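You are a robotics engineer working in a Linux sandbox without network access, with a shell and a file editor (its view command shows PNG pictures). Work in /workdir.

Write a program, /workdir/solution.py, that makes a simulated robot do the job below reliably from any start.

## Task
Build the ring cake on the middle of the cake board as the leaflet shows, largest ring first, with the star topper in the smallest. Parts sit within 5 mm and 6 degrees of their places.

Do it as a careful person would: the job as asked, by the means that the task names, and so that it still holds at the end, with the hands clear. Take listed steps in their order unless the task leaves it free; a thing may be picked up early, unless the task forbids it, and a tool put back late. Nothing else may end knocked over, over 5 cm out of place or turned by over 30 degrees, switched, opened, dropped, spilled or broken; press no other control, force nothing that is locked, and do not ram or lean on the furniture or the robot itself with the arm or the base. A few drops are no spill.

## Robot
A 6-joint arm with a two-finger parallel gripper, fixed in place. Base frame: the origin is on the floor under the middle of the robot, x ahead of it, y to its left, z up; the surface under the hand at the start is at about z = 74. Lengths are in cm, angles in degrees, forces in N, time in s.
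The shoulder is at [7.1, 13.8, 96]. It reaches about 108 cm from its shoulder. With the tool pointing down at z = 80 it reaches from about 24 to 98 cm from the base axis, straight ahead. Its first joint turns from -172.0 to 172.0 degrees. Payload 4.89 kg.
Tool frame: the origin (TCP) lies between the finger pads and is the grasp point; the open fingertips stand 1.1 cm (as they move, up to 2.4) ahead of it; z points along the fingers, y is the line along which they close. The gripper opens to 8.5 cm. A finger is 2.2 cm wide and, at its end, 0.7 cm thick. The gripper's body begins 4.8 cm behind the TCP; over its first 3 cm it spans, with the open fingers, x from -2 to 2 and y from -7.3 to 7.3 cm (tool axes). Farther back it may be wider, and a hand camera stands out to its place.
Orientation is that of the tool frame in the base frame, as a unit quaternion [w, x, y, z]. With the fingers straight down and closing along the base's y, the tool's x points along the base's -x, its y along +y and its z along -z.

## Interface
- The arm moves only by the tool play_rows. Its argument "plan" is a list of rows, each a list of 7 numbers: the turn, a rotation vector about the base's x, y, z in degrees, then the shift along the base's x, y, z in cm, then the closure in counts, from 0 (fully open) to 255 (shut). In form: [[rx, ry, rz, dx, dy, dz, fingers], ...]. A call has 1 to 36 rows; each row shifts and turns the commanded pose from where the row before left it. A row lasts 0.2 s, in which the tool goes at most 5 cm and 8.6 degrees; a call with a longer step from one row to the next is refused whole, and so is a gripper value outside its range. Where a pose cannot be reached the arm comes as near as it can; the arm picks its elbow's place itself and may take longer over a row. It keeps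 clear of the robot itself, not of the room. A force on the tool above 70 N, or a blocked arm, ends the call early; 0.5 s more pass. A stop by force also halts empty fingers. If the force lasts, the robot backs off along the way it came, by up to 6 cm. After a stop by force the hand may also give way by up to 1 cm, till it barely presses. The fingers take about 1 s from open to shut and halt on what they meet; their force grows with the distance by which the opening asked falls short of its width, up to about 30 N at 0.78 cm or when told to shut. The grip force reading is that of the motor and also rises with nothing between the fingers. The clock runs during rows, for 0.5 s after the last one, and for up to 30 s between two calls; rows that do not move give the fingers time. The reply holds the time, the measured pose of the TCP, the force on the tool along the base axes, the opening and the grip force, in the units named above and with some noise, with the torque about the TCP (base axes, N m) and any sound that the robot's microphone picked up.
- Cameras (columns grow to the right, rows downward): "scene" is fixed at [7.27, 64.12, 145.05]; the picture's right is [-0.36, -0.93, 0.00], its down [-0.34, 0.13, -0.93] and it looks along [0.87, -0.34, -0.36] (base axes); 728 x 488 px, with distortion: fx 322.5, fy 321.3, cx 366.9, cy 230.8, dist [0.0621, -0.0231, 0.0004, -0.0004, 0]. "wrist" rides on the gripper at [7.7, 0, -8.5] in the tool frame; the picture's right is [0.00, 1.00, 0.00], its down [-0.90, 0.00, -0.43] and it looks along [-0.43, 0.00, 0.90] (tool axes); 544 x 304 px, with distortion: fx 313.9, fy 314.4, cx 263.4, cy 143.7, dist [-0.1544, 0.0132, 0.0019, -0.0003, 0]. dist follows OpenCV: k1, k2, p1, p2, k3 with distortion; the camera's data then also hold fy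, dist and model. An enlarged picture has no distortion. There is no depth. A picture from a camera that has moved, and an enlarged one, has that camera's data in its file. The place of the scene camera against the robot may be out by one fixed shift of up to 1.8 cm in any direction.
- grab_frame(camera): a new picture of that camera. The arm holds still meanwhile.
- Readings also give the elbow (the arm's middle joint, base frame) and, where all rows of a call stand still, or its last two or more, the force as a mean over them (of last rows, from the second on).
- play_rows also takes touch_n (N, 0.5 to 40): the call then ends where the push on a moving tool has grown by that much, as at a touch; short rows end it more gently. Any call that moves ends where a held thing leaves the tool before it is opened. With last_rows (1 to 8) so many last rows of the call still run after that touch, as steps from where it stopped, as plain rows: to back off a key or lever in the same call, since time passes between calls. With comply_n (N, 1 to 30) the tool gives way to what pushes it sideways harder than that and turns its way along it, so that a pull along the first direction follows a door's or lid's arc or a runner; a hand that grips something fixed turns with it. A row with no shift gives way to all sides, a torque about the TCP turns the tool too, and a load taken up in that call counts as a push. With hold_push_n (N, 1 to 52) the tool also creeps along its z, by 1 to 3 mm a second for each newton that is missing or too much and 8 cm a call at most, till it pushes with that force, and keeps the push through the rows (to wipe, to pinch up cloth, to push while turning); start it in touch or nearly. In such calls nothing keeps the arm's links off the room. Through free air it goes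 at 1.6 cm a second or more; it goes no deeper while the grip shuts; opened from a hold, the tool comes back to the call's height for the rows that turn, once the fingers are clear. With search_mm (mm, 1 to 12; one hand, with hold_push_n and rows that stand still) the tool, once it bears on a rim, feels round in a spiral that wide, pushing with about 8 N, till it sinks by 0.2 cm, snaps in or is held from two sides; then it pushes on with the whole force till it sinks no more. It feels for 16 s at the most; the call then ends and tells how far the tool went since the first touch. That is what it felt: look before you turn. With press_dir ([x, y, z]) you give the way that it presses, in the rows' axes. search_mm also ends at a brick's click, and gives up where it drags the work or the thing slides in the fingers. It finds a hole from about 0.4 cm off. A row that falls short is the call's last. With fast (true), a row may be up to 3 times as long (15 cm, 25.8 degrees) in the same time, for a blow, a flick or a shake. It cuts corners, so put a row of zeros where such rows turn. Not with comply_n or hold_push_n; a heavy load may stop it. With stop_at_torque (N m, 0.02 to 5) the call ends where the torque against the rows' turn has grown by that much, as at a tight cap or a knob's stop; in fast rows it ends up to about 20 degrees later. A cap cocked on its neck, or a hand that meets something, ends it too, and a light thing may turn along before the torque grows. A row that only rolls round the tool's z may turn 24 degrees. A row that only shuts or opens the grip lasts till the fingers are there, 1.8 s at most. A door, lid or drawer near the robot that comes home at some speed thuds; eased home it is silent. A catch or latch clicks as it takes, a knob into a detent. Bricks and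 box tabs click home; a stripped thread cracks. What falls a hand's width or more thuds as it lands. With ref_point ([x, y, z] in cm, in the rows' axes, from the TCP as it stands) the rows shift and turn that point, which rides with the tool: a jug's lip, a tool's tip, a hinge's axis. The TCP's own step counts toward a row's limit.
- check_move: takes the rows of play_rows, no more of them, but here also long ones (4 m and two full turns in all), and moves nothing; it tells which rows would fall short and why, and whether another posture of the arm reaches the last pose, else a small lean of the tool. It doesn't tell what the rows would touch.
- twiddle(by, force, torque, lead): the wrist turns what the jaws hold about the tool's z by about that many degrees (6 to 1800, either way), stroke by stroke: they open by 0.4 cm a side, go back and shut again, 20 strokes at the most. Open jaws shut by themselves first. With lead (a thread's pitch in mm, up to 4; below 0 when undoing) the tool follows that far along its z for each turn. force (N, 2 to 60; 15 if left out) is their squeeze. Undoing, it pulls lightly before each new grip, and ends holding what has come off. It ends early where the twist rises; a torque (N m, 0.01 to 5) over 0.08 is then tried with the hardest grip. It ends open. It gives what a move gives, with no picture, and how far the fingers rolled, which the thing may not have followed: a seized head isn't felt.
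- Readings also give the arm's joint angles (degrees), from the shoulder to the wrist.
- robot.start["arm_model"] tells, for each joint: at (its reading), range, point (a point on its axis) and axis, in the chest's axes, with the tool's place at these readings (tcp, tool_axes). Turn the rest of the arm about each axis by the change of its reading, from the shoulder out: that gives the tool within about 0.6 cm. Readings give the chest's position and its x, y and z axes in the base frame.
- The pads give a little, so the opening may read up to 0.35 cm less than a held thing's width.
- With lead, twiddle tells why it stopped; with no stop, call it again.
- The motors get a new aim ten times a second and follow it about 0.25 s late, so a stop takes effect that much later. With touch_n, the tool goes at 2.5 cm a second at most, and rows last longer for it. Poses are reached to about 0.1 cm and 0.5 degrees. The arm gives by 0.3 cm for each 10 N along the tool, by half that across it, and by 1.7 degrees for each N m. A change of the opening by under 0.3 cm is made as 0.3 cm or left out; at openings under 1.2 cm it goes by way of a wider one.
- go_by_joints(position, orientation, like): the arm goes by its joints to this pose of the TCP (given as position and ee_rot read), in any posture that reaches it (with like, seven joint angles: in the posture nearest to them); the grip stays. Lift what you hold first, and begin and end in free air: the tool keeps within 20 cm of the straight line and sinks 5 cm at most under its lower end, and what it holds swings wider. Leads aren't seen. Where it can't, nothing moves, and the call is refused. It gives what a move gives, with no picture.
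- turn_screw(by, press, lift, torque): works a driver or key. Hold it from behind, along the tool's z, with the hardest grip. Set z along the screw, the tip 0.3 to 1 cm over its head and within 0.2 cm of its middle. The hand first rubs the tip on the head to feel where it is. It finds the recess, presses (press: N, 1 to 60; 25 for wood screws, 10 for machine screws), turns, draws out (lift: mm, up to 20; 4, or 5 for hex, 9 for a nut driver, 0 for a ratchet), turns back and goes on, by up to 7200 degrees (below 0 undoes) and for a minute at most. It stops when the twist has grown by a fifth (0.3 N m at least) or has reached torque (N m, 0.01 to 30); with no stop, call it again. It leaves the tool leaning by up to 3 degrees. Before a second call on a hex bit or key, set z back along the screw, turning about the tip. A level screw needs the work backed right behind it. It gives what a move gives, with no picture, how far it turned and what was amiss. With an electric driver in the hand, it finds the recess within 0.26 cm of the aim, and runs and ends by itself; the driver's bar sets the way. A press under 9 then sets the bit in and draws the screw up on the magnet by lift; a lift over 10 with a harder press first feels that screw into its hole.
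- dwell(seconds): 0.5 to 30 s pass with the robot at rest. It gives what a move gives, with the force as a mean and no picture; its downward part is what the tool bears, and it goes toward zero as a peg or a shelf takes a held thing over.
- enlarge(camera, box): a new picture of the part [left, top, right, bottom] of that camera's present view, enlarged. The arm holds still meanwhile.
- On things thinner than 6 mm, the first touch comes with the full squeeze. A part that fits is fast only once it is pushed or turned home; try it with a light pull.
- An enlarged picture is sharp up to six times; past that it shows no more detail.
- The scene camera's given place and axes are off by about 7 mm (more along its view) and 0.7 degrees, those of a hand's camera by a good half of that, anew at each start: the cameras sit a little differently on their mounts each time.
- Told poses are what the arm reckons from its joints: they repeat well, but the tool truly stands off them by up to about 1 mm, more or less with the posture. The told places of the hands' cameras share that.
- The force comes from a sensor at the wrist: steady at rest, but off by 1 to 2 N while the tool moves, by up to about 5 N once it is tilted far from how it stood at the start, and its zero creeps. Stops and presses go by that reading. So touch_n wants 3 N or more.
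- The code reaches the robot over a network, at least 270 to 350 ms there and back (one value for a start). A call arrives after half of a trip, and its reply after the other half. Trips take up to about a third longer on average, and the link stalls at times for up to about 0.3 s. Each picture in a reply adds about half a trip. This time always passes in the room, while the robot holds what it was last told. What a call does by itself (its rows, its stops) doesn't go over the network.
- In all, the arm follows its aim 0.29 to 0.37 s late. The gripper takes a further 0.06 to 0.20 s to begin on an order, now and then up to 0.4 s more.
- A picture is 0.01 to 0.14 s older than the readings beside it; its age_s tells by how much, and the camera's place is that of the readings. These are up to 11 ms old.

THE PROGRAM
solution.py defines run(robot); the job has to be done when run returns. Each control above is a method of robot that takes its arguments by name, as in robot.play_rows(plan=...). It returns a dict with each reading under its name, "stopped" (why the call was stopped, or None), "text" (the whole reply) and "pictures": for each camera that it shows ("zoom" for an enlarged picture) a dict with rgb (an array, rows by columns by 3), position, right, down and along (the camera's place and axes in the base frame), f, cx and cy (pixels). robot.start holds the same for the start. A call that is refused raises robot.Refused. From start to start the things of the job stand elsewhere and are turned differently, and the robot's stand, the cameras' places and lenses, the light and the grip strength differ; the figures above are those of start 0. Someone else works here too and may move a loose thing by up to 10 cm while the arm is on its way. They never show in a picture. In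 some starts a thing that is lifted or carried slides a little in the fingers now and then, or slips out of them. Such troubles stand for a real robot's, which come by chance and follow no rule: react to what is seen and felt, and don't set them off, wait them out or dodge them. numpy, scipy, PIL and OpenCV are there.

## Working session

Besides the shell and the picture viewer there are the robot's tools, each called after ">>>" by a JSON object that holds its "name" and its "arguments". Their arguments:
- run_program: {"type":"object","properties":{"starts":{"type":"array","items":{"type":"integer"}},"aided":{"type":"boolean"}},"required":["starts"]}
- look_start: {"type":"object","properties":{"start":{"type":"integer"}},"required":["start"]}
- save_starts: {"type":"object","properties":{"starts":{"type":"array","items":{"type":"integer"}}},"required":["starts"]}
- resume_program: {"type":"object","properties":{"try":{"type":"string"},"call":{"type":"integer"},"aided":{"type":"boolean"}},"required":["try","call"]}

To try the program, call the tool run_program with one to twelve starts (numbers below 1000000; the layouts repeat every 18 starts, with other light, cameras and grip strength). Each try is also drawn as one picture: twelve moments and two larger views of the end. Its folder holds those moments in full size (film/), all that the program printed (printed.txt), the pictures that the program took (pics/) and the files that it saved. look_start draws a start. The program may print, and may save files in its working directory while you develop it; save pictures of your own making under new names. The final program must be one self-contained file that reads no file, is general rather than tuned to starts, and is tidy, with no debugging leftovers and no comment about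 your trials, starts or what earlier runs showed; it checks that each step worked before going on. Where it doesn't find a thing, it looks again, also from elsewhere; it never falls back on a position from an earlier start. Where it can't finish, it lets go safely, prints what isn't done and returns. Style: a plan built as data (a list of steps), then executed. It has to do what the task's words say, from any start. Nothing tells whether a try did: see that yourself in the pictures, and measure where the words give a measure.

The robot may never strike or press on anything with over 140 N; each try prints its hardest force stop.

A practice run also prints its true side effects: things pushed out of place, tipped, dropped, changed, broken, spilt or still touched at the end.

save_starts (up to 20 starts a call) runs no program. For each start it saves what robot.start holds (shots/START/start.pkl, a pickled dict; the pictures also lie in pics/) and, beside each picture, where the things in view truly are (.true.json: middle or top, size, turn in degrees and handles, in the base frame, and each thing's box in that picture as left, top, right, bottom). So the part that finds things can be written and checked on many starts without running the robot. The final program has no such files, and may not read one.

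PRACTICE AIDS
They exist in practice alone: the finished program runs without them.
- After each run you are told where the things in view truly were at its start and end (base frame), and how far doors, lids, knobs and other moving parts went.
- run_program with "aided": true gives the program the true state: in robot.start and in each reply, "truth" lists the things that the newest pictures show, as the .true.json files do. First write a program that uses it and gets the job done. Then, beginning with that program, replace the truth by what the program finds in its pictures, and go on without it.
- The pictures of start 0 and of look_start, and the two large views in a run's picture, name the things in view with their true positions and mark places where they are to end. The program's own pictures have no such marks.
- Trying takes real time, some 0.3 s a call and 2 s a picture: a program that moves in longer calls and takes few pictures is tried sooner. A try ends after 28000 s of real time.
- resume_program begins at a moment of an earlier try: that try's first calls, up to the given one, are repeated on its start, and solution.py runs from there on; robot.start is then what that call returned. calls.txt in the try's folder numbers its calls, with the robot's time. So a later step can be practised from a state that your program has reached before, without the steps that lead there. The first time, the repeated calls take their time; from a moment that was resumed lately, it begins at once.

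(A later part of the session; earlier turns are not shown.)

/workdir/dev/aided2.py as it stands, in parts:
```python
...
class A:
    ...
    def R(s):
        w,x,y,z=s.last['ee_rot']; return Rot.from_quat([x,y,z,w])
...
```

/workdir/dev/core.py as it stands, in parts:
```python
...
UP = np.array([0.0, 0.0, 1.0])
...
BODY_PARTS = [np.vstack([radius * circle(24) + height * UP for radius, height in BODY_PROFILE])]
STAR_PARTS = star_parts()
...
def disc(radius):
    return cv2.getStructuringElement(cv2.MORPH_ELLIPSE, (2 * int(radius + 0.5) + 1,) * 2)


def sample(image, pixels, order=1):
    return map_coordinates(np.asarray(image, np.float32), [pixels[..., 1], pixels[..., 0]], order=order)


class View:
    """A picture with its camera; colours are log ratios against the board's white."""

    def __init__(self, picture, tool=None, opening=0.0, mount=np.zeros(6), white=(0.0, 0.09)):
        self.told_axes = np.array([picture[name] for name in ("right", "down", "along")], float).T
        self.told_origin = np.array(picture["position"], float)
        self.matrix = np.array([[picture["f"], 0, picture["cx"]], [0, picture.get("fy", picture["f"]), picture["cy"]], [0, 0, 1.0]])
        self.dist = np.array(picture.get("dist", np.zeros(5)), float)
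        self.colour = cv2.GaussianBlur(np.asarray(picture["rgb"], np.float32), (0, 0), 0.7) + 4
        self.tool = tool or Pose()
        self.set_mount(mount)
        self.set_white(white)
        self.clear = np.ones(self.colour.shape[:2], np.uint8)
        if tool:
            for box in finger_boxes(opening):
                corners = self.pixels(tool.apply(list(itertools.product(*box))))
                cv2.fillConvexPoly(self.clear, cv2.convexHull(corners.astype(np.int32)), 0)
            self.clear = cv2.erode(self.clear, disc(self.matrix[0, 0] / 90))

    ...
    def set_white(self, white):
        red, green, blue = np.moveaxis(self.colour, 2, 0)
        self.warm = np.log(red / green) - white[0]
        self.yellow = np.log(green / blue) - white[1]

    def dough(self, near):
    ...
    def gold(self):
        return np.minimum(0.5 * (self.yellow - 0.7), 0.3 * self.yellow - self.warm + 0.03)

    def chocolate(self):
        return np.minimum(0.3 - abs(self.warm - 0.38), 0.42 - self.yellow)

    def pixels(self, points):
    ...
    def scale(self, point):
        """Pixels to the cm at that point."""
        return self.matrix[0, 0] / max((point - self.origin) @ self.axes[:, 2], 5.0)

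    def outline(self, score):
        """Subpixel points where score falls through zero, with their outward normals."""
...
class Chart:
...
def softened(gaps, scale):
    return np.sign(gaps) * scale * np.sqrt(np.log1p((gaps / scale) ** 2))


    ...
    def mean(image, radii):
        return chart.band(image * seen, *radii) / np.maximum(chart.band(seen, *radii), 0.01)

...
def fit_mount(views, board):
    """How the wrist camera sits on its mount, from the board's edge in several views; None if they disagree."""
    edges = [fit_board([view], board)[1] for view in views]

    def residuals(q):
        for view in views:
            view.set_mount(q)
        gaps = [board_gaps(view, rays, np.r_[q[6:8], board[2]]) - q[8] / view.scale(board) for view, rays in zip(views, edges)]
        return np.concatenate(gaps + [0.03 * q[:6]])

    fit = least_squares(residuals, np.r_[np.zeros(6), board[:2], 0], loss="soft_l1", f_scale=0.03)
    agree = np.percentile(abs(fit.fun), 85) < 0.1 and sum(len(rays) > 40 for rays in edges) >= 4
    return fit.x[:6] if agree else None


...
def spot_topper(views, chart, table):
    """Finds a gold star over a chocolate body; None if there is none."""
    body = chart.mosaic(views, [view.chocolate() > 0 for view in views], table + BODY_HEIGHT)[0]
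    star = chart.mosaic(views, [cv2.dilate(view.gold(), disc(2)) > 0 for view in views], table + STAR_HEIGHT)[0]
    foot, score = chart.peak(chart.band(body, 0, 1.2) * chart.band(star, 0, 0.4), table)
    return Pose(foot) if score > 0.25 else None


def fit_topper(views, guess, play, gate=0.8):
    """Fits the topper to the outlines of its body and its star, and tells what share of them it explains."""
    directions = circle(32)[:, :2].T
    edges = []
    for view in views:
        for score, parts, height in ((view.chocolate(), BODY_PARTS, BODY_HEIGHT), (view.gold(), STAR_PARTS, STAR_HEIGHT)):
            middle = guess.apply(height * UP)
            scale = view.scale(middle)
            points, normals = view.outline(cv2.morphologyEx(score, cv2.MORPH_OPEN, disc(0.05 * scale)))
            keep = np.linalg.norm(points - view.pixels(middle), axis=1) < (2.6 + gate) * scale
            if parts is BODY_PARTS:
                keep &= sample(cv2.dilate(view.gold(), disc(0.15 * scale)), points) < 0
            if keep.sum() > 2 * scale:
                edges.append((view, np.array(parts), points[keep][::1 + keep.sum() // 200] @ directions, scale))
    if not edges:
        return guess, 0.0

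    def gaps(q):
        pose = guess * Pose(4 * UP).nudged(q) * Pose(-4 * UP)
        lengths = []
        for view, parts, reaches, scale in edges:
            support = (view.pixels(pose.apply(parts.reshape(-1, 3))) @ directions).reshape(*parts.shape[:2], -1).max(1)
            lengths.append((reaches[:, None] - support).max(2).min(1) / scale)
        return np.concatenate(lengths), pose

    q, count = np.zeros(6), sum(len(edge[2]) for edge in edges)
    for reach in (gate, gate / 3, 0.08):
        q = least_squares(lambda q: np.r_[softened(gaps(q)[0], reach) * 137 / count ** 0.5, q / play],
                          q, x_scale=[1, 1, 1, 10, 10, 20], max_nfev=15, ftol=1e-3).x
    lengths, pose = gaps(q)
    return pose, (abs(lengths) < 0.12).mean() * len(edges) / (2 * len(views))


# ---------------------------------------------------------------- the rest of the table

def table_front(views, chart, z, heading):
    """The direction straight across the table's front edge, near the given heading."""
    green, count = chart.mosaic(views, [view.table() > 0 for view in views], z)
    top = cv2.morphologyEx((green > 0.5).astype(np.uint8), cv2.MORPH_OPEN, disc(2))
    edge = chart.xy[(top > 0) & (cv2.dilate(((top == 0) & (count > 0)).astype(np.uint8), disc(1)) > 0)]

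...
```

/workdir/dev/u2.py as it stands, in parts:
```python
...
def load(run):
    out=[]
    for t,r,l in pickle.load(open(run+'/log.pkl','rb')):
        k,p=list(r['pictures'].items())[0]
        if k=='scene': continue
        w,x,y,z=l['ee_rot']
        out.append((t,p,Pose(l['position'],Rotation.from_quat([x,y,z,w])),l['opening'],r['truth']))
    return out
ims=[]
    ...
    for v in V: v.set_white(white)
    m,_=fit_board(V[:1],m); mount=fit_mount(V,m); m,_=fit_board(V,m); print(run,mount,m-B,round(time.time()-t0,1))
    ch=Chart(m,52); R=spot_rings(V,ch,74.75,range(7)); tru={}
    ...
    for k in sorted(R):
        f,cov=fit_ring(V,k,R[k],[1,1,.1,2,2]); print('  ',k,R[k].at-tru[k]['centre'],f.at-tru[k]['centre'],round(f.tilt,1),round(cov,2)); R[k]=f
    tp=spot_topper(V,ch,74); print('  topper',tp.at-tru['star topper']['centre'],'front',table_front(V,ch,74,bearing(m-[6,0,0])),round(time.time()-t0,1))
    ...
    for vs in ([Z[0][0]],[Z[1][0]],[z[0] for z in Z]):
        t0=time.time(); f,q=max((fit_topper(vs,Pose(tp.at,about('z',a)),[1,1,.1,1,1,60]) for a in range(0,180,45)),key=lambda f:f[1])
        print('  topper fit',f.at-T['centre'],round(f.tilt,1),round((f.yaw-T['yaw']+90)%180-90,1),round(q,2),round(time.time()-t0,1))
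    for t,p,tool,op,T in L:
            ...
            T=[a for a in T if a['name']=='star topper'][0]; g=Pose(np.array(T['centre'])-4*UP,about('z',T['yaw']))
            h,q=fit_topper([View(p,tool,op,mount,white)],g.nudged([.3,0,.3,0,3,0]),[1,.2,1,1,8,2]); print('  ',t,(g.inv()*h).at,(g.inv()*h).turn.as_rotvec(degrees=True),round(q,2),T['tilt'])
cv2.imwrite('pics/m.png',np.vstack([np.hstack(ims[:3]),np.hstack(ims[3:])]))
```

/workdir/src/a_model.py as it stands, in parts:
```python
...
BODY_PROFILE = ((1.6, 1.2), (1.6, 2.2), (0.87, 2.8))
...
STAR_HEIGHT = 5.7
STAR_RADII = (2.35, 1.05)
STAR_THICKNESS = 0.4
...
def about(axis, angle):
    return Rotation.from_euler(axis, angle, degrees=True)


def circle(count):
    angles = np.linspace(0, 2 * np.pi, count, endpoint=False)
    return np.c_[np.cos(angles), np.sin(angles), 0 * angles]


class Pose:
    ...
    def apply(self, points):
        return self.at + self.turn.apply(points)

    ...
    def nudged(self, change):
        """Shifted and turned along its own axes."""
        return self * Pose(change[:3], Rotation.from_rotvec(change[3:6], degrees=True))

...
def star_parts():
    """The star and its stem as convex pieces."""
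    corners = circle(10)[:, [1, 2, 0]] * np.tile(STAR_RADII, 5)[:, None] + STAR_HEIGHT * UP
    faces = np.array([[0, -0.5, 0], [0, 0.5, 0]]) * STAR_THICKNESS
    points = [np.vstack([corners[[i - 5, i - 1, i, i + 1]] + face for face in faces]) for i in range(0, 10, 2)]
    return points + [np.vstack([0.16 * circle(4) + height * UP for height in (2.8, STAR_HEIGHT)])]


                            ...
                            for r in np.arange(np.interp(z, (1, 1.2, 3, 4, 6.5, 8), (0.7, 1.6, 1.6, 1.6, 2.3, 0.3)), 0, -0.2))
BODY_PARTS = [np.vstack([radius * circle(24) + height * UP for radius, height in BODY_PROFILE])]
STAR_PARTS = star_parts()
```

View /workdir/pics/m.png

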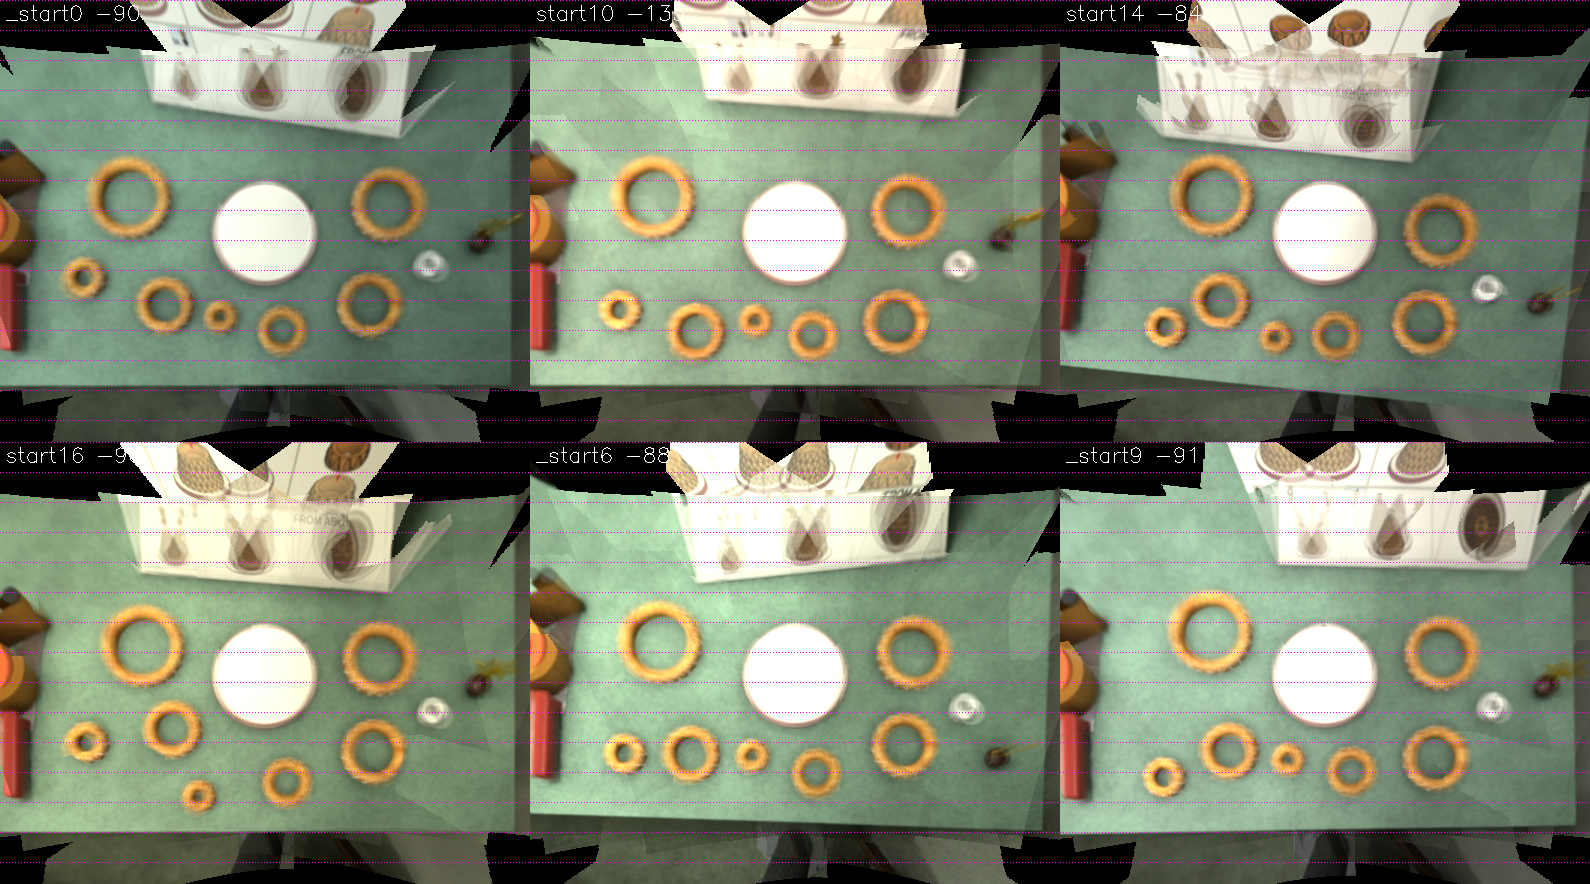

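```bash
cd /workdir; sed -i 's/edges = \[fit_board(\[view\], board)\[1\] for view in views\]/edges = [fit_board([view], board)[1][0] for view in views]/' src/b_vision.py; cat src/a_model.py src/b_vision.py > dev/core.py; python dev/u2.py
```

```text
runs/006_start0 [-0.4   0.08  0.86  0.2  -0.17  0.22] [0.04 0.05 0.  ] 0.3
   0 [0.14 0.25 0.05] [0.06 0.08 0.12] 0.3 1.0
   1 [0.09 0.15 0.05] [0.1  0.09 0.01] 0.3 1.0
   2 [0.04 0.05 0.05] [0.07 0.02 0.02] 1.1 1.0
   3 [0.04 0.05 0.05] [0.02 0.09 0.09] 0.9 1.0
   4 [ 0.14 -0.05  0.05] [0.03 0.03 0.09] 1.0 1.0
   5 [-0.06  0.05  0.05] [0.   0.13 0.11] 2.0 1.0
   6 [-0.06  0.    0.05] [0.06 0.01 0.13] 2.9 1.0
  topper [-0.31  0.55 -4.  ] front 0.42728622548472117 1.9
2.1
  topper fit [ 0.33  0.   -4.19] 2.9 0.6 0.97 0.1
  topper fit [ 0.14 -0.11 -4.16] 2.8 -8.9 0.76 0.2
  topper fit [ 0.16  0.02 -4.04] 1.5 0.9 0.84 0.3
   tlift [-0.32 -0.01 -0.36] [0.23 2.58 0.49] 0.87 0
   tliftz [-0.51 -0.03 -0.27] [-0.13 11.9  -0.29] 0.31 0
   tover [ 1.83 -0.05  1.85] [-0.24 -5.24  0.41] 0.36 1
   tlow [ 2.16 -0.07  3.7 ] [ 0.95 18.21 -0.67] 0.4 1
   tdone [ 2.16 -0.16  7.41] [-0.74 21.1   0.32] 0.25 0
runs/006_start10 [ 0.08  0.17  0.11 -0.75 -0.48  0.2 ] [ 0.04 -0.04  0.  ] 0.3
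   0 [ 0.09 -0.09  0.05] [ 0.05 -0.02  0.11] 0.3 1.0
   1 [-0.01  0.01  0.05] [-0.02 -0.03  0.  ] 0.4 1.0
   2 [0.09 0.11 0.05] [-0.01 -0.02  0.02] 0.9 1.0
   3 [0.14 0.01 0.05] [0.08 0.01 0.1 ] 0.8 1.0
   4 [0.14 0.16 0.05] [0.01 0.08 0.08] 0.7 1.0
   5 [0.14 0.01 0.05] [0.12 0.08 0.24] 6.2 0.9
   6 [-0.01  0.06  0.05] [ 0.06 -0.01  0.13] 1.9 1.0
  topper [ 0.19  0.76 -4.  ] front -44.91600470441775 1.7
2.0
  topper fit [ 0.17 -0.26 -4.14] 3.0 -0.3 0.92 0.1
  topper fit [-0.05 -0.15 -4.16] 1.3 -10.7 0.75 0.2
  topper fit [ 0.05 -0.14 -4.06] 1.3 0.3 0.87 0.4
   tlift [-0.66  0.03 -0.49] [-0.08 13.07 -0.11] 0.5 0
   tliftz [-0.48 -0.02 -0.21] [-0.63 12.06  0.05] 0.5 0
   tover [ 4.71 -0.09  3.58] [  0.24 -56.19   1.43] 0.13 0
   tlow [ 4.33 -0.15  4.7 ] [ -0.34 -35.32  -0.56] 0.14 0
   tdone [ 2.19 -0.12  5.84] [ 0.2   6.14 -0.34] 0.26 0
runs/006_start14 [ 0.05 -0.48  0.42 -0.52  0.03  0.3 ] [0.08 0.02 0.  ] 0.3
   0 [ 0.13 -0.08  0.05] [ 0.07 -0.01  0.12] 0.2 1.0
   1 [-0.07  0.12  0.05] [0.05 0.01 0.01] 0.4 1.0
   2 [0.18 0.12 0.05] [0.05 0.   0.01] 1.4 1.0
   3 [0.18 0.12 0.05] [0.04 0.05 0.09] 0.6 1.0
   4 [0.03 0.12 0.05] [0.07 0.01 0.1 ] 0.5 1.0
   5 [0.08 0.07 0.05] [0.08 0.13 0.1 ] 2.8 1.0
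   6 [0.18 0.07 0.05] [0.11 0.02 0.13] 1.7 1.0
  topper [-0.37  0.77 -4.  ] front 0.5418915656951437 1.7
2.0
  topper fit [ 0.41  0.1  -4.19] 3.3 -0.4 0.89 0.1
  topper fit [ 0.19 -0.16 -4.13] 1.8 0.5 0.84 0.2
  topper fit [ 0.24  0.04 -4.02] 2.0 0.5 0.76 0.3
   tlift [-0.68 -0.02 -0.51] [-0.28 10.66  0.43] 0.36 0
   tliftz [-0.58 -0.01 -0.21] [-0.48 11.88  0.06] 0.36 0
   tover [3.01 0.01 1.38] [  0.15 -16.03   0.17] 0.11 0
   tlow [3.92 0.13 3.69] [  0.46 -31.86   1.12] 0.37 0
   tdone [2.53 0.16 7.62] [-0.2  13.89 -0.17] 0.1 0
runs/006_start16 [-0.27 -0.3   0.99 -0.12  0.12 -0.18] [-0.1   0.06  0.  ] 0.3
   0 [0.   0.21 0.05] [-0.02  0.12  0.05] 0.1 1.0
   1 [-0.15  0.16  0.05] [-0.06  0.07  0.01] 0.3 1.0
   2 [0.1  0.26 0.05] [-0.03  0.07  0.02] 0.8 1.0
   3 [0.05 0.11 0.05] [-0.03  0.04  0.1 ] 0.6 1.0
   4 [0.1  0.01 0.05] [-0.05  0.05  0.09] 0.8 1.0
   5 [ 0.   -0.04  0.05] [-0.1   0.08  0.14] 2.8 0.97
   6 [0.   0.16 0.05] [0.   0.02 0.14] 2.6 1.0
  topper [-0.4   0.66 -4.  ] front 0.27468500350186886 1.7
2.0
  topper fit [ 0.25 -0.21 -4.16] 3.0 0.4 1.0 0.2
  topper fit [ 0.01 -0.25 -4.15] 3.6 -8.2 0.71 0.2
  topper fit [ 0.13 -0.13 -4.  ] 1.9 0.8 0.87 0.3
   tlift [ 0.43 -0.1  -0.44] [ 0.4  -2.31 -0.62] 0.93 0
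   tliftz [ 0.53 -0.1  -0.33] [ 0.21 -8.51 -0.04] 0.46 0
   tover [-1.34 -0.15  0.89] [ 0.22 11.12  0.42] 0.37 0
   tlow [-2.8  -0.17  2.65] [-0.01 17.51  0.31] 0.4 0
   tdone [-2.75 -0.22  6.69] [-0.11  8.51  0.41] 0.27 0
runs/006_start6 [ 0.41  0.18 -0.08 -0.19  0.05 -0.17] [ 0.06 -0.    0.  ] 0.3
   0 [-0.14 -0.    0.05] [0.01 0.01 0.11] 0.2 1.0
   1 [-0.09  0.1   0.05] [0.05 0.02 0.03] 0.2 1.0
   2 [-0.09  0.1   0.05] [0.05 0.02 0.04] 1.1 1.0
   3 [ 0.01 -0.05  0.05] [-0.02  0.03  0.11] 0.8 1.0
   4 [0.16 0.1  0.05] [0.02 0.03 0.1 ] 0.3 1.0
   5 [-0.09  0.1   0.05] [-0.03  0.06  0.13] 2.8 1.0
   6 [-0.09 -0.    0.05] [-0.    0.07  0.14] 1.9 1.0
  topper [-0.29  0.7  -4.  ] front 0.25788058955471627 1.7
2.0
  topper fit [ 0.38  0.02 -4.19] 2.9 0.5 0.87 0.2
  topper fit [ 0.12 -0.16 -4.18] 1.1 1.0 0.87 0.2
  topper fit [ 0.14  0.04 -4.08] 0.9 1.1 0.73 0.3
   tlift [ 0.37  0.06 -0.46] [ 0.06 -1.69  0.27] 0.94 0
   tliftz [ 0.36  0.11 -0.59] [ 0.3  -0.87  0.64] 0.77 0
   tover [-2.11 -0.08  1.73] [-1.36 15.05 -0.88] 0.47 0
   tlow [-3.31  0.06  3.34] [-0.27 19.91  2.17] 0.37 0
   tdone [-2.77  0.08  6.63] [0.02 8.25 0.11] 0.28 0
runs/006_start9 [ 0.19 -0.25 -0.13 -0.15  0.22  0.21] [0.03 0.03 0.  ] 0.3
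   0 [0.13 0.18 0.05] [0.13 0.14 0.1 ] 0.2 1.0
   1 [0.08 0.03 0.05] [0.11 0.08 0.05] 0.3 1.0
   2 [-0.02  0.08  0.05] [ 0.05  0.09 -0.  ] 0.9 1.0
   3 [0.18 0.03 0.05] [0.07 0.11 0.09] 0.9 1.0
   4 [ 0.03 -0.02  0.05] [0.01 0.06 0.05] 1.4 1.0
   5 [-0.02  0.18  0.05] [0.08 0.16 0.12] 4.3 1.0
   6 [ 0.18 -0.02  0.05] [0.05 0.07 0.09] 1.6 1.0
  topper [-0.22  0.68 -4.  ] front -0.00843719036456747 1.8
2.1
  topper fit [ 0.33 -0.2  -4.19] 2.9 0.8 1.0 0.1
  topper fit [ 0.11 -0.2  -4.13] 3.5 -8.0 0.73 0.2
  topper fit [ 0.18 -0.1  -4.04] 1.7 1.0 0.87 0.2
   tlift [-0.39  0.01 -0.56] [2.5  1.48 1.13] 0.98 0
   tliftz [-0.28 -0.04 -0.3 ] [1.83 1.53 3.19] 0.97 0
   tover [3.23 0.15 2.36] [  2.43 -27.64   5.68] 0.43 0
   tlow [2.74 0.09 3.61] [ 1.73 10.29 -0.2 ] 0.41 0
   tdone [ 2.39 -0.1   7.6 ] [-1.18 20.51 -0.07] 0.19 0
```

```bash
cd /workdir; cp pics/m.png pics/clutter.png; cat > dev/u3.py <<'E'
exec(open('dev/u2.py').read().split('ims=[]')[0])
def prep(run):
    L=load(run); b=[t for t in L[0][4] if t['name']=='cake board'][0]; B=np.r_[b['centre'][:2],75.2]
    V=[View(p,tool,op) for t,p,tool,op,T in L if t=='survey']
    px=V[0].pixels(B+4*circle(30)); white=(np.median(sample(V[0].warm,px)),np.median(sample(V[0].yellow,px))+.09)
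    for v in V: v.set_white(white)
    return L,fit_mount(V,B),white,B
def show(v,g,half=5,n=400):
    c=v.pixels(g.apply(3.5*UP)); s=n/2/half/v.scale(g.apply(3.5*UP)); M=np.array([[s,0,n/2-s*c[0]],[0,s,n/2-s*c[1]]])
    im=cv2.warpAffine(np.clip(v.colour[...,::-1]*1.8,0,255).astype(np.uint8),M,(n,n))
    for sc,col in((v.chocolate(),(255,0,255)),(v.gold(),(255,255,0))):
        for p in v.outline(sc)[0]*s+M[:,2]:
            if (p>0).all() and (p<n-1).all(): im[int(p[1]),int(p[0])]=col
    for part in BODY_PARTS+STAR_PARTS: cv2.polylines(im,[cv2.convexHull((v.pixels(g.apply(part))*s+M[:,2]).round().astype(np.int32))],True,(0,255,0))
    return im
if __name__=='__main__':
  rows=[]
  for run in ['runs/006_start%d'%s for s in (0,10,16)]:
    L,mount,white,B=prep(run); ims=[]
    for t,p,tool,op,T in L:
        if t in('topperz','tliftz','tdone'):
            T=[a for a in T if a['name']=='star topper'][0]; g=Pose(np.array(T['centre'])-4*UP,about('z',T['yaw']))
            ims.append(show(View(p,tool,op,mount,white),g,3.5))
    rows.append(np.hstack(ims))
  cv2.imwrite('pics/m.png',np.vstack(rows))
E
python dev/u3.py
```

```text
(no output)
```

View /workdir/pics/m.png

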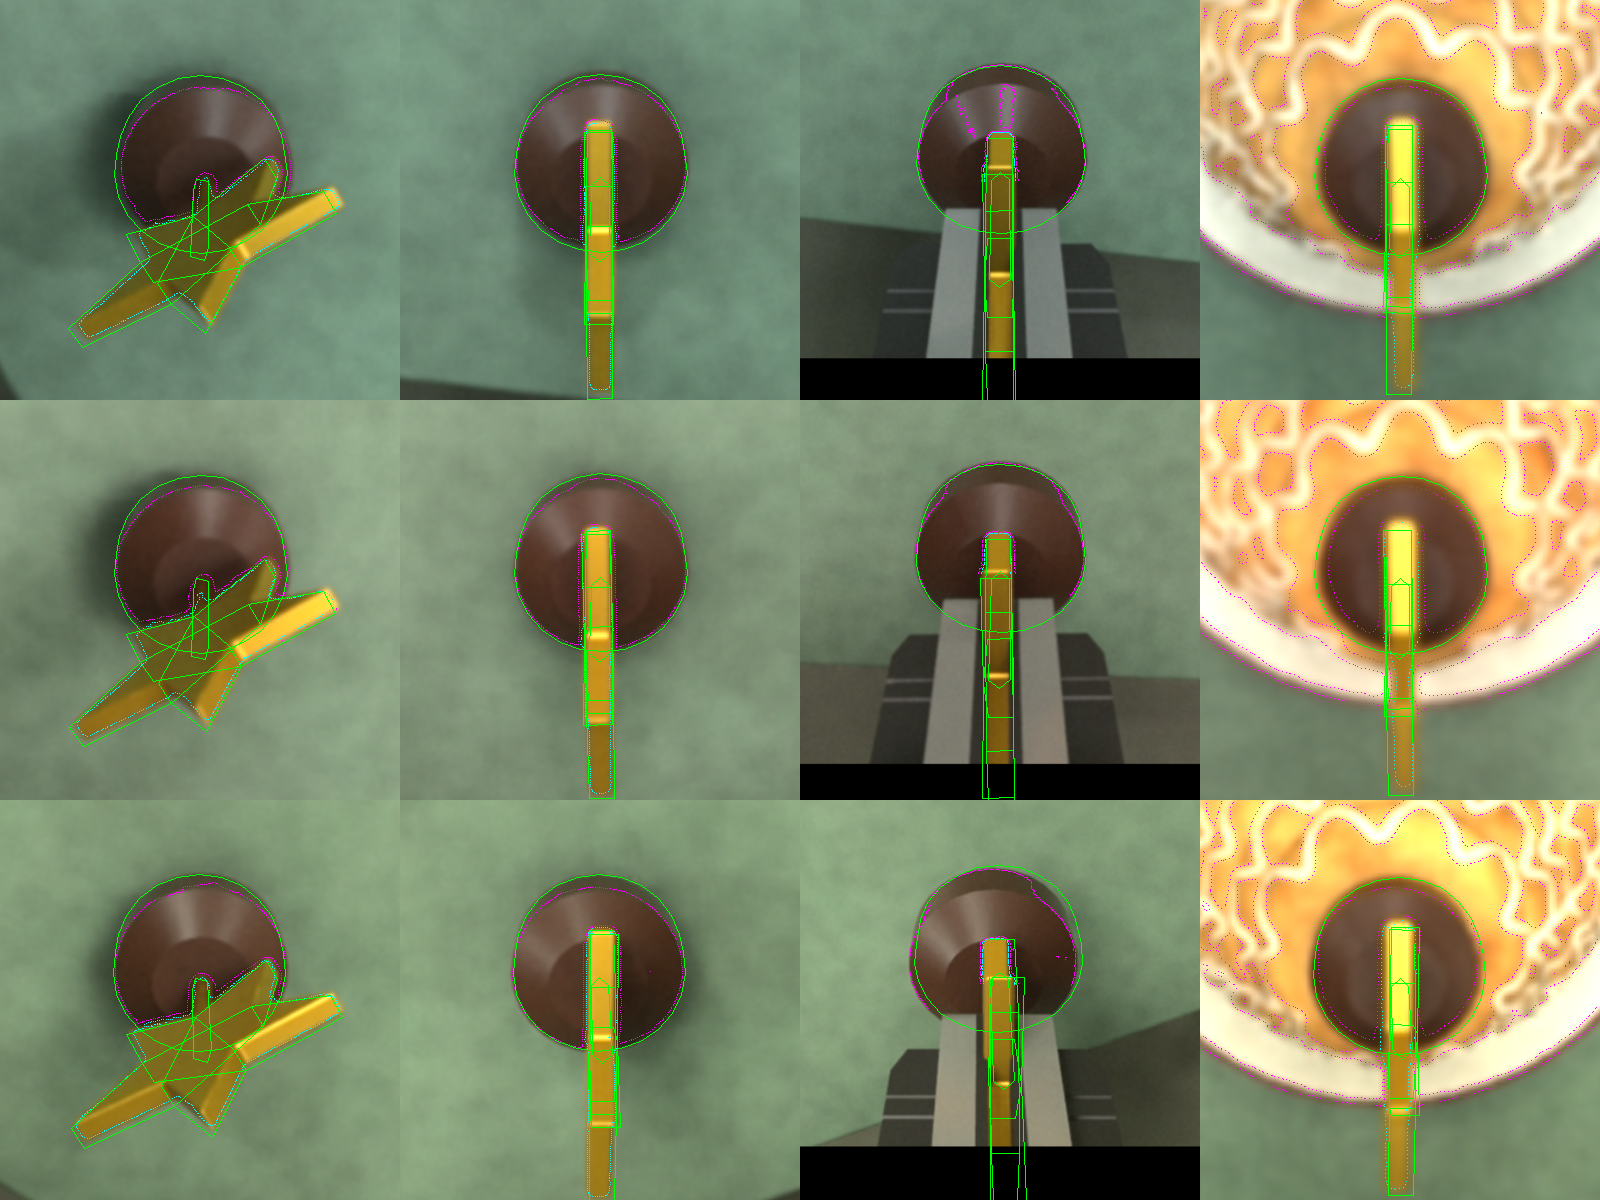

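```bash
cd /workdir; python - <<'E'
s=open('src/b_vision.py').read()
s=s.replace('white=(0.0, 0.09)):','white=(1.0, 1.0, 0.91)):')
s=s.replace('''        red, green, blue = np.moveaxis(self.colour, 2, 0)
        self.warm = np.log(red / green) - white[0]
        self.yellow = np.log(green / blue) - white[1]
''','''        red, self.light, blue = np.moveaxis(np.log(self.colour / np.float32(white)), 2, 0)
        self.warm, self.yellow = red - self.light, self.light - blue
''')
s=s.replace("0.5 * (self.yellow - 0.7)","0.5 * (self.yellow - 0.6)")
s=s.replace("return np.minimum(0.3 - abs(self.warm - 0.38), 0.42 - self.yellow)","return np.minimum.reduce([0.42 - abs(self.warm - 0.33), 0.6 - self.yellow, 0.5 * (-0.95 - self.light)])")
s=s.replace("[view.chocolate() > 0 for view in views]","[view.chocolate() > 0.12 for view in views]")
s=s.replace("STAR_RADII = (2.35","STAR_RADII = (2.3")
open('src/b_vision.py','w').write(s)
for f in('dev/u2.py','dev/u3.py'):
    s=open(f).read()
    s=s.replace("white=(np.median(sample(V[0].warm,px)),np.median(sample(V[0].yellow,px))+.09)","white=np.median([sample(V[0].colour[...,i],px) for i in range(3)],1)")
    s=s.replace("print('  ',k,R[k]","0 and print('  ',k,R[k]").replace("[1,.2,1,1,8,2]","[1,.2,1,1,3,2]").replace("print(run,mount","print(run,white,mount")
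    open(f,'w').write(s)
E
sed -i 's/STAR_RADII = (2.35/STAR_RADII = (2.3/' src/a_model.py; cat src/a_model.py src/b_vision.py > dev/core.py; python dev/u2.py; cp pics/m.png pics/clutter.png; python dev/u3.py
```

```text
runs/006_start0 [172.29 175.89 163.22] [-0.4   0.08  0.86  0.2  -0.17  0.22] [0.04 0.05 0.  ] 0.4
  topper [-0.31  0.55 -4.  ] front 0.4273146849239602 2.2
2.5
  topper fit [ 0.14  0.08 -4.07] 1.6 0.2 1.0 0.2
  topper fit [ 0.04  0.03 -4.06] 1.4 -10.2 0.78 0.2
  topper fit [ 0.04  0.06 -4.03] 0.8 0.3 0.98 0.4
   tlift [-0.02 -0.    0.  ] [0.14 2.1  0.34] 0.91 0
   tliftz [1.54 0.24 4.49] [-0.17  2.67  0.59] 0.13 0
   tover [ 0.14 -0.01  0.19] [0.04 1.8  0.22] 0.63 1
   tlow [ 0.11 -0.04  0.29] [0.16 1.71 0.81] 0.67 1
   tdone [ 0.9  -0.11  5.16] [-0.22  5.79  0.14] 0.46 0
runs/006_start10 [258.69 250.92 225.11] [ 0.08  0.17  0.11 -0.75 -0.48  0.2 ] [ 0.04 -0.04  0.  ] 0.5
  topper [-0.06  0.76 -4.  ] front -44.915950580650765 2.3
2.6
  topper fit [ 0.08 -0.04 -4.01] 1.4 -0.3 0.94 0.2
  topper fit [ 0.09 -0.12 -4.02] 6.4 3.2 0.83 0.2
  topper fit [ 0.01 -0.01 -4.01] 0.7 -0.6 0.96 0.4
   tlift [-0.02  0.02  0.12] [-0.05  4.74 -0.34] 0.5 0
   tliftz [-0.05 -0.01  0.06] [-0.32  3.89 -0.35] 0.5 0
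   tover [ 1.71 -0.03  2.05] [0.09 2.67 0.12] 0.1 0
   tlow [ 0.85 -0.03  1.27] [-0.01  4.27  0.39] 0.12 0
   tdone [ 0.16 -0.11  1.77] [-0.25  9.68 -0.27] 0.58 0
runs/006_start14 [209.24 205.23 189.65] [ 0.05 -0.48  0.42 -0.52  0.03  0.3 ] [0.08 0.02 0.  ] 0.3
  topper [-0.37  0.77 -4.  ] front 0.5418805594688543 2.0
2.3
  topper fit [ 0.15  0.1  -4.04] 1.7 -0.1 1.0 0.2
  topper fit [ 0.04 -0.01 -4.02] 0.9 -0.1 1.0 0.2
  topper fit [ 0.08  0.06 -3.99] 1.0 -0.1 1.0 0.3
   tlift [-0.11  0.03  0.2 ] [-0.27  4.95 -0.1 ] 0.37 0
   tliftz [-0.13  0.03  0.16] [-0.15  4.35 -0.3 ] 0.35 0
   tover [1.84 0.16 1.07] [0.49 3.03 0.23] 0.1 0
   tlow [0.97 0.16 1.54] [0.39 3.16 0.  ] 0.13 0
   tdone [0.66 0.11 4.85] [-0.12 17.9  -0.13] 0.43 0
runs/006_start16 [221.12 214.29 181.67] [-0.27 -0.3   0.98 -0.12  0.12 -0.18] [-0.1   0.06  0.  ] 0.4
  topper [-0.4   0.66 -4.  ] front 0.27465469484342897 2.0
2.4
  topper fit [ 0.08 -0.02 -4.04] 1.4 -0.1 1.0 0.2
  topper fit [-0.03 -0.08 -4.05] 1.8 -9.7 0.79 0.2
  topper fit [ 0.   -0.01 -3.98] 0.7 0.2 0.99 0.3
   tlift [ 0.11 -0.12  0.02] [ 0.31 -2.06 -0.39] 0.88 0
   tliftz [ 0.06 -0.12  0.01] [-0.2   0.43  0.25] 0.44 0
   tover [-1.2  -0.15  1.09] [ 0.47  7.32 -2.84] 0.45 0
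   tlow [-1.26 -0.39  1.68] [-2.72  3.09 -1.12] 0.48 0
   tdone [-0.72 -0.13  4.16] [ 0.14 -5.29  0.45] 0.55 0
runs/006_start6 [245.39 245.41 220.13] [ 0.41  0.18 -0.08 -0.19  0.05 -0.17] [ 0.06 -0.    0.  ] 0.3
  topper [-0.29  0.7  -4.  ] front 0.2578882486200751 2.0
2.3
  topper fit [ 0.18  0.03 -4.06] 1.7 0.5 0.98 0.2
  topper fit [ 0.04 -0.02 -4.01] 0.7 0.8 1.0 0.2
  topper fit [ 0.08  0.01 -4.01] 0.7 0.7 0.96 0.4
   tlift [0.03 0.08 0.06] [ 0.14 -1.88  0.38] 1.0 0
   tliftz [0.06 0.09 0.01] [ 0.03 -1.98  0.52] 1.0 0
   tover [-1.4  -0.07  1.41] [-1.08  7.12 -0.62] 0.41 0
   tlow [-1.41 -0.17  1.94] [-1.96  3.63 -1.25] 0.44 0
   tdone [-0.66 -0.04  3.73] [-0.79 -5.23 -0.26] 0.59 0
runs/006_start9 [229.41 224.88 207.61] [ 0.19 -0.25 -0.13 -0.15  0.22  0.21] [0.03 0.03 0.  ] 0.3
  topper [-0.22  0.68 -4.  ] front -0.008472180385027173 2.1
2.4
  topper fit [ 0.19  0.01 -4.03] 1.4 0.5 1.0 0.2
  topper fit [ 0.07 -0.01 -4.06] 1.5 -9.6 0.78 0.2
  topper fit [ 0.11  0.04 -3.99] 0.8 0.2 0.99 0.3
   tlift [ 0.51 -0.13  1.25] [1.09 2.94 5.42] 0.82 0
   tliftz [-0.09 -0.03  0.01] [1.72 2.01 3.92] 0.89 0
   tover [ 1.43 -0.12  1.38] [ 0.11 -2.68  3.73] 0.37 0
   tlow [0.45 0.07 0.59] [ 2.03 -0.38  1.13] 0.6 0
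   tdone [ 0.51 -0.    5.05] [-0.07 22.29 -0.29] 0.47 0
```

View /workdir/pics/clutter.png

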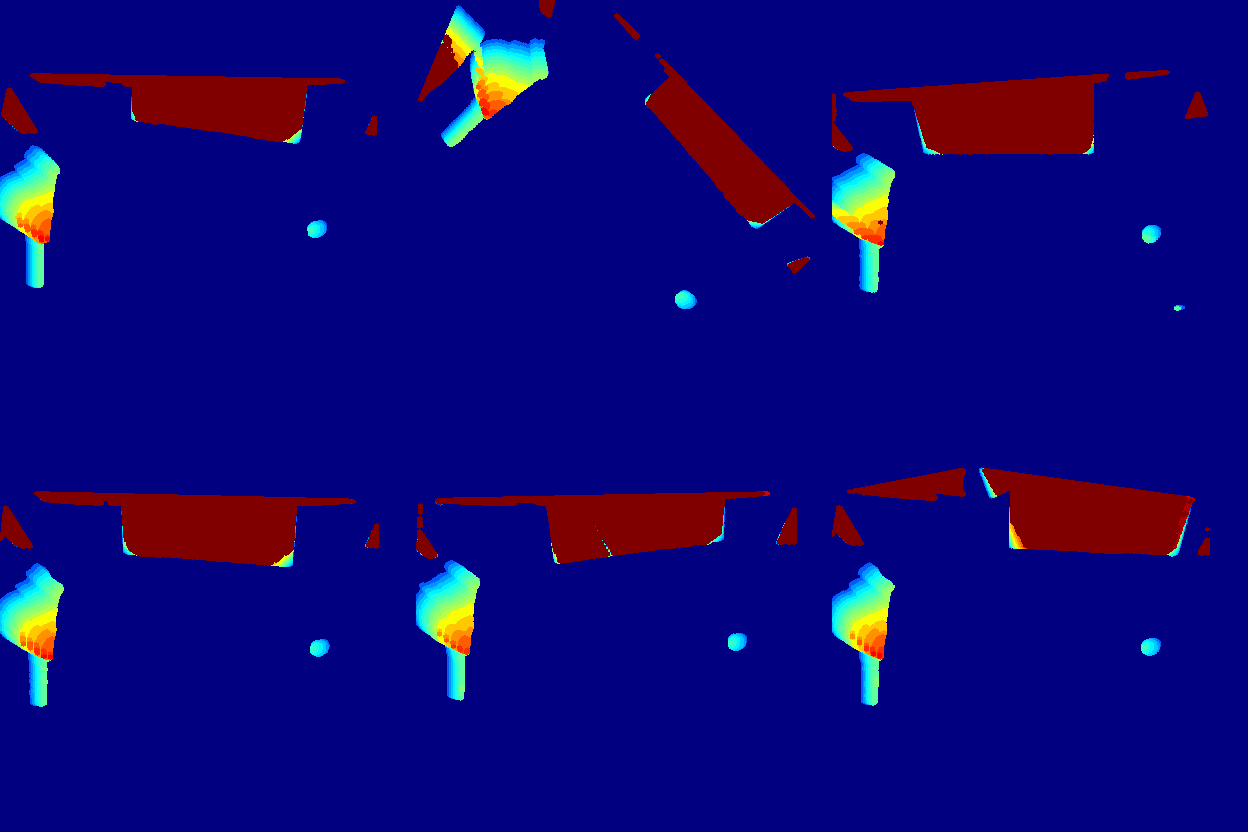

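```bash
cd /workdir; python - <<'E'
s=open('src/b_vision.py').read()
i=s.index('def fit_topper'); j=s.index('# ---------------------------------------------------------------- the rest')
s=s[:i]+'''def fit_topper(views, guess, play, gate=0.8):
    """Fits the topper to the outlines of its body and its star.

    Tells how much of the body's round was seen and what share of the gold's outline the star explains.
    """
    directions = circle(32)[:, :2].T
    edges = []
    for view in views:
        for score, parts in ((view.chocolate(), BODY_PARTS), (view.gold(), STAR_PARTS)):
            middle = guess.apply(parts[0].mean(0))
            scale = view.scale(middle)
            points, normals = view.outline(cv2.morphologyEx(score, cv2.MORPH_OPEN, disc(0.05 * scale)))
            keep = np.linalg.norm(points - view.pixels(middle), axis=1) < (2.8 + gate) * scale
            if parts is BODY_PARTS:
                keep &= sample(cv2.dilate(view.gold(), disc(0.15 * scale)), points) < 0
            keep = np.flatnonzero(keep)[::1 + keep.sum() // 300]
            edges.append((view, parts, scale, points[keep] @ directions, normals[keep] @ directions))

    def placed(q):
        return guess * Pose(4 * UP).nudged(q) * Pose(-4 * UP)

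    def gaps(pose, view, parts, scale, reaches, facings):
        """How far each point lies outside the pieces, and which way the nearest side faces."""
        support = (view.pixels(pose.apply(parts.reshape(-1, 3))) @ directions).reshape(*parts.shape[:2], -1).max(1)
        beyond = (reaches[:, None] - support) / scale
        beyond = beyond[np.arange(len(beyond)), beyond.max(2).argmin(1)]
        return beyond.max(1), beyond.argmax(1)

    def matched(pose, edge, reach):
        gap, side = gaps(pose, *edge)
        good = (abs(gap) < reach) & (edge[4][np.arange(len(side)), side] > (0.85 if edge[1] is BODY_PARTS else 0))
        return (*edge[:3], edge[3][good], edge[4][good])

    def residuals(q):
        pose = placed(q)
        lengths = np.concatenate([gaps(pose, *edge)[0] for edge in chosen])
        return np.r_[softened(lengths, reach / 3) * 100 / len(lengths) ** 0.5, q / play]

    q = np.zeros(6)
    for reach in (gate, gate / 2, 0.25, 0.15):
        chosen = [matched(placed(q), edge, reach) for edge in edges]
        if sum(len(edge[3]) for edge in chosen) < 25:
            return guess, 0.0, 0.0
        q = least_squares(residuals, q, x_scale=[1, 1, 1, 10, 10, 20], max_nfev=15, ftol=1e-3).x
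    chosen = [matched(placed(q), edge, 0.12) for edge in edges]
    body = np.mean([len(set(gaps(placed(q), *edge)[1])) / 32 for edge in chosen[::2]])
    star = sum(len(edge[3]) for edge in chosen[1::2]) / (25 + sum(len(edge[3]) for edge in edges[1::2]))
    return placed(q), body, star


'''+s[j:]
open('src/b_vision.py','w').write(s)
s=open('src/a_model.py').read()
s=s.replace("BODY_PARTS = [np.vstack([radius * circle(24) + height * UP for radius, height in BODY_PROFILE])]","BODY_PARTS = np.array([np.vstack([radius * circle(32) + height * UP for radius, height in BODY_PROFILE])])")
s=s.replace("STAR_PARTS = star_parts()","STAR_PARTS = np.array(star_parts())")
open('src/a_model.py','w').write(s)
s=open('dev/u2.py').read()
s=s.replace("f,q=max(","f,q,q2=max(").replace("key=lambda f:f[1]","key=lambda f:f[2]").replace("round(q,2),round(time","round(q,2),round(q2,2),round(time").replace("h,q=fit","h,q,q2=fit").replace("round(q,2),T","round(q,2),round(q2,2),T")
s=s.replace("    for v in V: v.set_white","    px=V[0].pixels(m+10*circle(60)); tb=np.median([sample(V[0].colour[...,i],px) for i in range(3)],1); print(np.log(white/tb))\n    for v in V: v.set_white")
open('dev/u2.py','w').write(s)
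E
cat src/a_model.py src/b_vision.py > dev/core.py; python dev/u2.py
```

```text
[0.9  0.7  0.79]
runs/006_start0 [172.29 175.89 163.22] [-0.4   0.08  0.86  0.2  -0.17  0.22] [0.04 0.05 0.  ] 0.4
  topper [-0.31  0.55 -4.  ] front 0.4273146849239602 2.2
2.5
  topper fit [ 0.1   0.1  -4.03] 1.0 0.7 0.66 0.87 0.3
  topper fit [ 0.01  0.04 -4.03] 0.7 0.0 0.88 0.92 0.4
  topper fit [ 0.04  0.09 -3.98] 0.7 0.1 0.77 0.92 0.5
   tlift [-0.04 -0.01 -0.01] [ 0.05  2.42 -0.07] 0.69 0.7 0
   tliftz [-0.06 -0.03 -0.04] [-0.1   2.3  -0.12] 0.72 0.81 0
   tover [ 0.04 -0.03  0.13] [-0.24  2.78 -0.04] 0.62 0.75 1
   tlow [ 0.05 -0.02  0.12] [0.23 1.61 0.69] 0.69 0.76 1
   tdone [-0.09 -0.05  0.03] [0.16 1.93 0.72] 0.62 0.87 0
[0.83 0.66 0.75]
runs/006_start10 [258.69 250.92 225.11] [ 0.08  0.17  0.11 -0.75 -0.48  0.2 ] [ 0.04 -0.04  0.  ] 0.3
  topper [-0.06  0.76 -4.  ] front -44.915950580650765 2.0
2.3
  topper fit [ 0.07 -0.01 -4.  ] 0.8 0.9 0.66 0.86 0.3
  topper fit [-0.   -0.   -3.98] 0.4 -0.8 0.94 0.92 0.3
  topper fit [ 0.02  0.01 -3.94] 0.7 -0.7 0.81 0.89 0.5
   tlift [0.03 0.02 0.1 ] [ 0.04  2.38 -0.5 ] 0.72 0.66 0
   tliftz [-0.01  0.    0.05] [-0.06  2.37 -0.77] 0.69 0.78 0
   tover [ 0.18 -0.01  0.24] [-0.35  1.25 -0.4 ] 0.53 0.66 0
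   tlow [ 0.34 -0.04  0.54] [-0.24  0.42 -0.49] 0.5 0.6 0
   tdone [-0.09 -0.1   0.55] [-0.34  5.18  0.13] 0.69 0.78 0
[0.92 0.73 0.79]
runs/006_start14 [209.24 205.23 189.65] [ 0.05 -0.48  0.42 -0.52  0.03  0.3 ] [0.08 0.02 0.  ] 0.3
  topper [-0.37  0.77 -4.  ] front 0.5418805594688543 2.0
2.4
  topper fit [ 0.12  0.08 -4.03] 1.0 -0.2 0.69 0.9 0.3
  topper fit [ 0.04  0.02 -4.02] 0.5 -0.3 0.94 0.92 0.3
  topper fit [ 0.05  0.05 -3.96] 0.7 -0.2 0.83 0.95 0.6
   tlift [-0.09  0.03  0.05] [-0.07  2.13  0.24] 0.69 0.64 0
   tliftz [-0.12  0.01  0.03] [-0.3   2.23  0.34] 0.62 0.8 0
   tover [ 0.12 -0.02  0.15] [-0.34  0.77 -0.18] 0.72 0.68 0
   tlow [0.15 0.02 0.34] [-0.14  1.07 -0.26] 0.56 0.67 0
   tdone [-0.13 -0.03  0.9 ] [-0.19  6.2  -0.02] 0.88 0.86 0
[0.87 0.68 0.78]
runs/006_start16 [221.12 214.29 181.67] [-0.27 -0.3   0.98 -0.12  0.12 -0.18] [-0.1   0.06  0.  ] 0.3
  topper [-0.4   0.66 -4.  ] front 0.27465469484342897 2.0
2.3
  topper fit [ 0.06 -0.   -4.02] 0.9 0.0 0.66 0.91 0.2
  topper fit [-0.04 -0.04 -4.02] 0.6 -0.3 0.88 0.92 0.3
  topper fit [ 0.02  0.01 -3.96] 0.7 -0.2 0.77 0.95 0.4
   tlift [ 0.11 -0.12 -0.  ] [ 0.12 -1.48 -0.42] 0.72 0.65 0
   tliftz [ 0.14 -0.11 -0.08] [ 0.08 -1.06 -0.43] 0.62 0.82 0
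   tover [-0.08 -0.13  0.1 ] [ 0.04 -0.45 -0.09] 0.66 0.71 0
   tlow [-0.13 -0.07  0.07] [ 0.27 -0.43 -0.09] 0.5 0.69 0
   tdone [ 0.24 -0.   -0.51] [ 0.61 -1.27 -0.43] 0.75 0.87 0
[0.85 0.66 0.77]
runs/006_start6 [245.39 245.41 220.13] [ 0.41  0.18 -0.08 -0.19  0.05 -0.17] [ 0.06 -0.    0.  ] 0.3
  topper [-0.29  0.7  -4.  ] front 0.2578882486200751 1.8
2.0
  topper fit [ 0.12  0.04 -4.03] 1.0 0.4 0.66 0.89 0.2
  topper fit [ 0.04 -0.01 -4.02] 0.4 0.5 0.94 0.92 0.4
  topper fit [ 0.05  0.01 -3.98] 0.6 0.5 0.81 0.93 0.6
   tlift [0.03 0.08 0.03] [ 0.17 -1.39  0.36] 0.72 0.68 0
   tliftz [ 0.06  0.09 -0.01] [ 0.04 -1.5   0.52] 0.66 0.81 0
   tover [-0.18  0.03  0.21] [ 0.05 -0.19  0.1 ] 0.62 0.69 0
   tlow [-0.25  0.04  0.34] [ 0.15 -0.15  0.23] 0.59 0.7 0
   tdone [ 0.29  0.04 -0.49] [ 0.27 -1.57  0.86] 0.78 0.87 0
[0.9  0.7  0.79]
runs/006_start9 [229.41 224.88 207.61] [ 0.19 -0.25 -0.13 -0.15  0.22  0.21] [0.03 0.03 0.  ] 0.3
  topper [-0.22  0.68 -4.  ] front -0.008472180385027173 1.9
2.2
  topper fit [ 0.17  0.03 -4.01] 0.9 1.2 0.69 0.89 0.3
  topper fit [ 0.07  0.02 -4.02] 0.5 -0.2 0.94 0.92 0.4
  topper fit [ 0.12  0.05 -3.94] 0.7 0.0 0.8 0.95 0.5
   tlift [-0.07  0.   -0.01] [1.7  2.46 0.3 ] 0.72 0.8 0
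   tliftz [-0.09 -0.08  0.05] [-0.13  2.48  0.1 ] 0.69 0.84 0
   tover [0.21 0.01 0.21] [1.52 0.25 1.67] 0.66 0.8 0
   tlow [0.22 0.01 0.26] [1.4  0.44 0.94] 0.56 0.8 0
   tdone [-0.16 -0.09  0.21] [ 0.18  3.15 -0.39] 0.84 0.86 0
```

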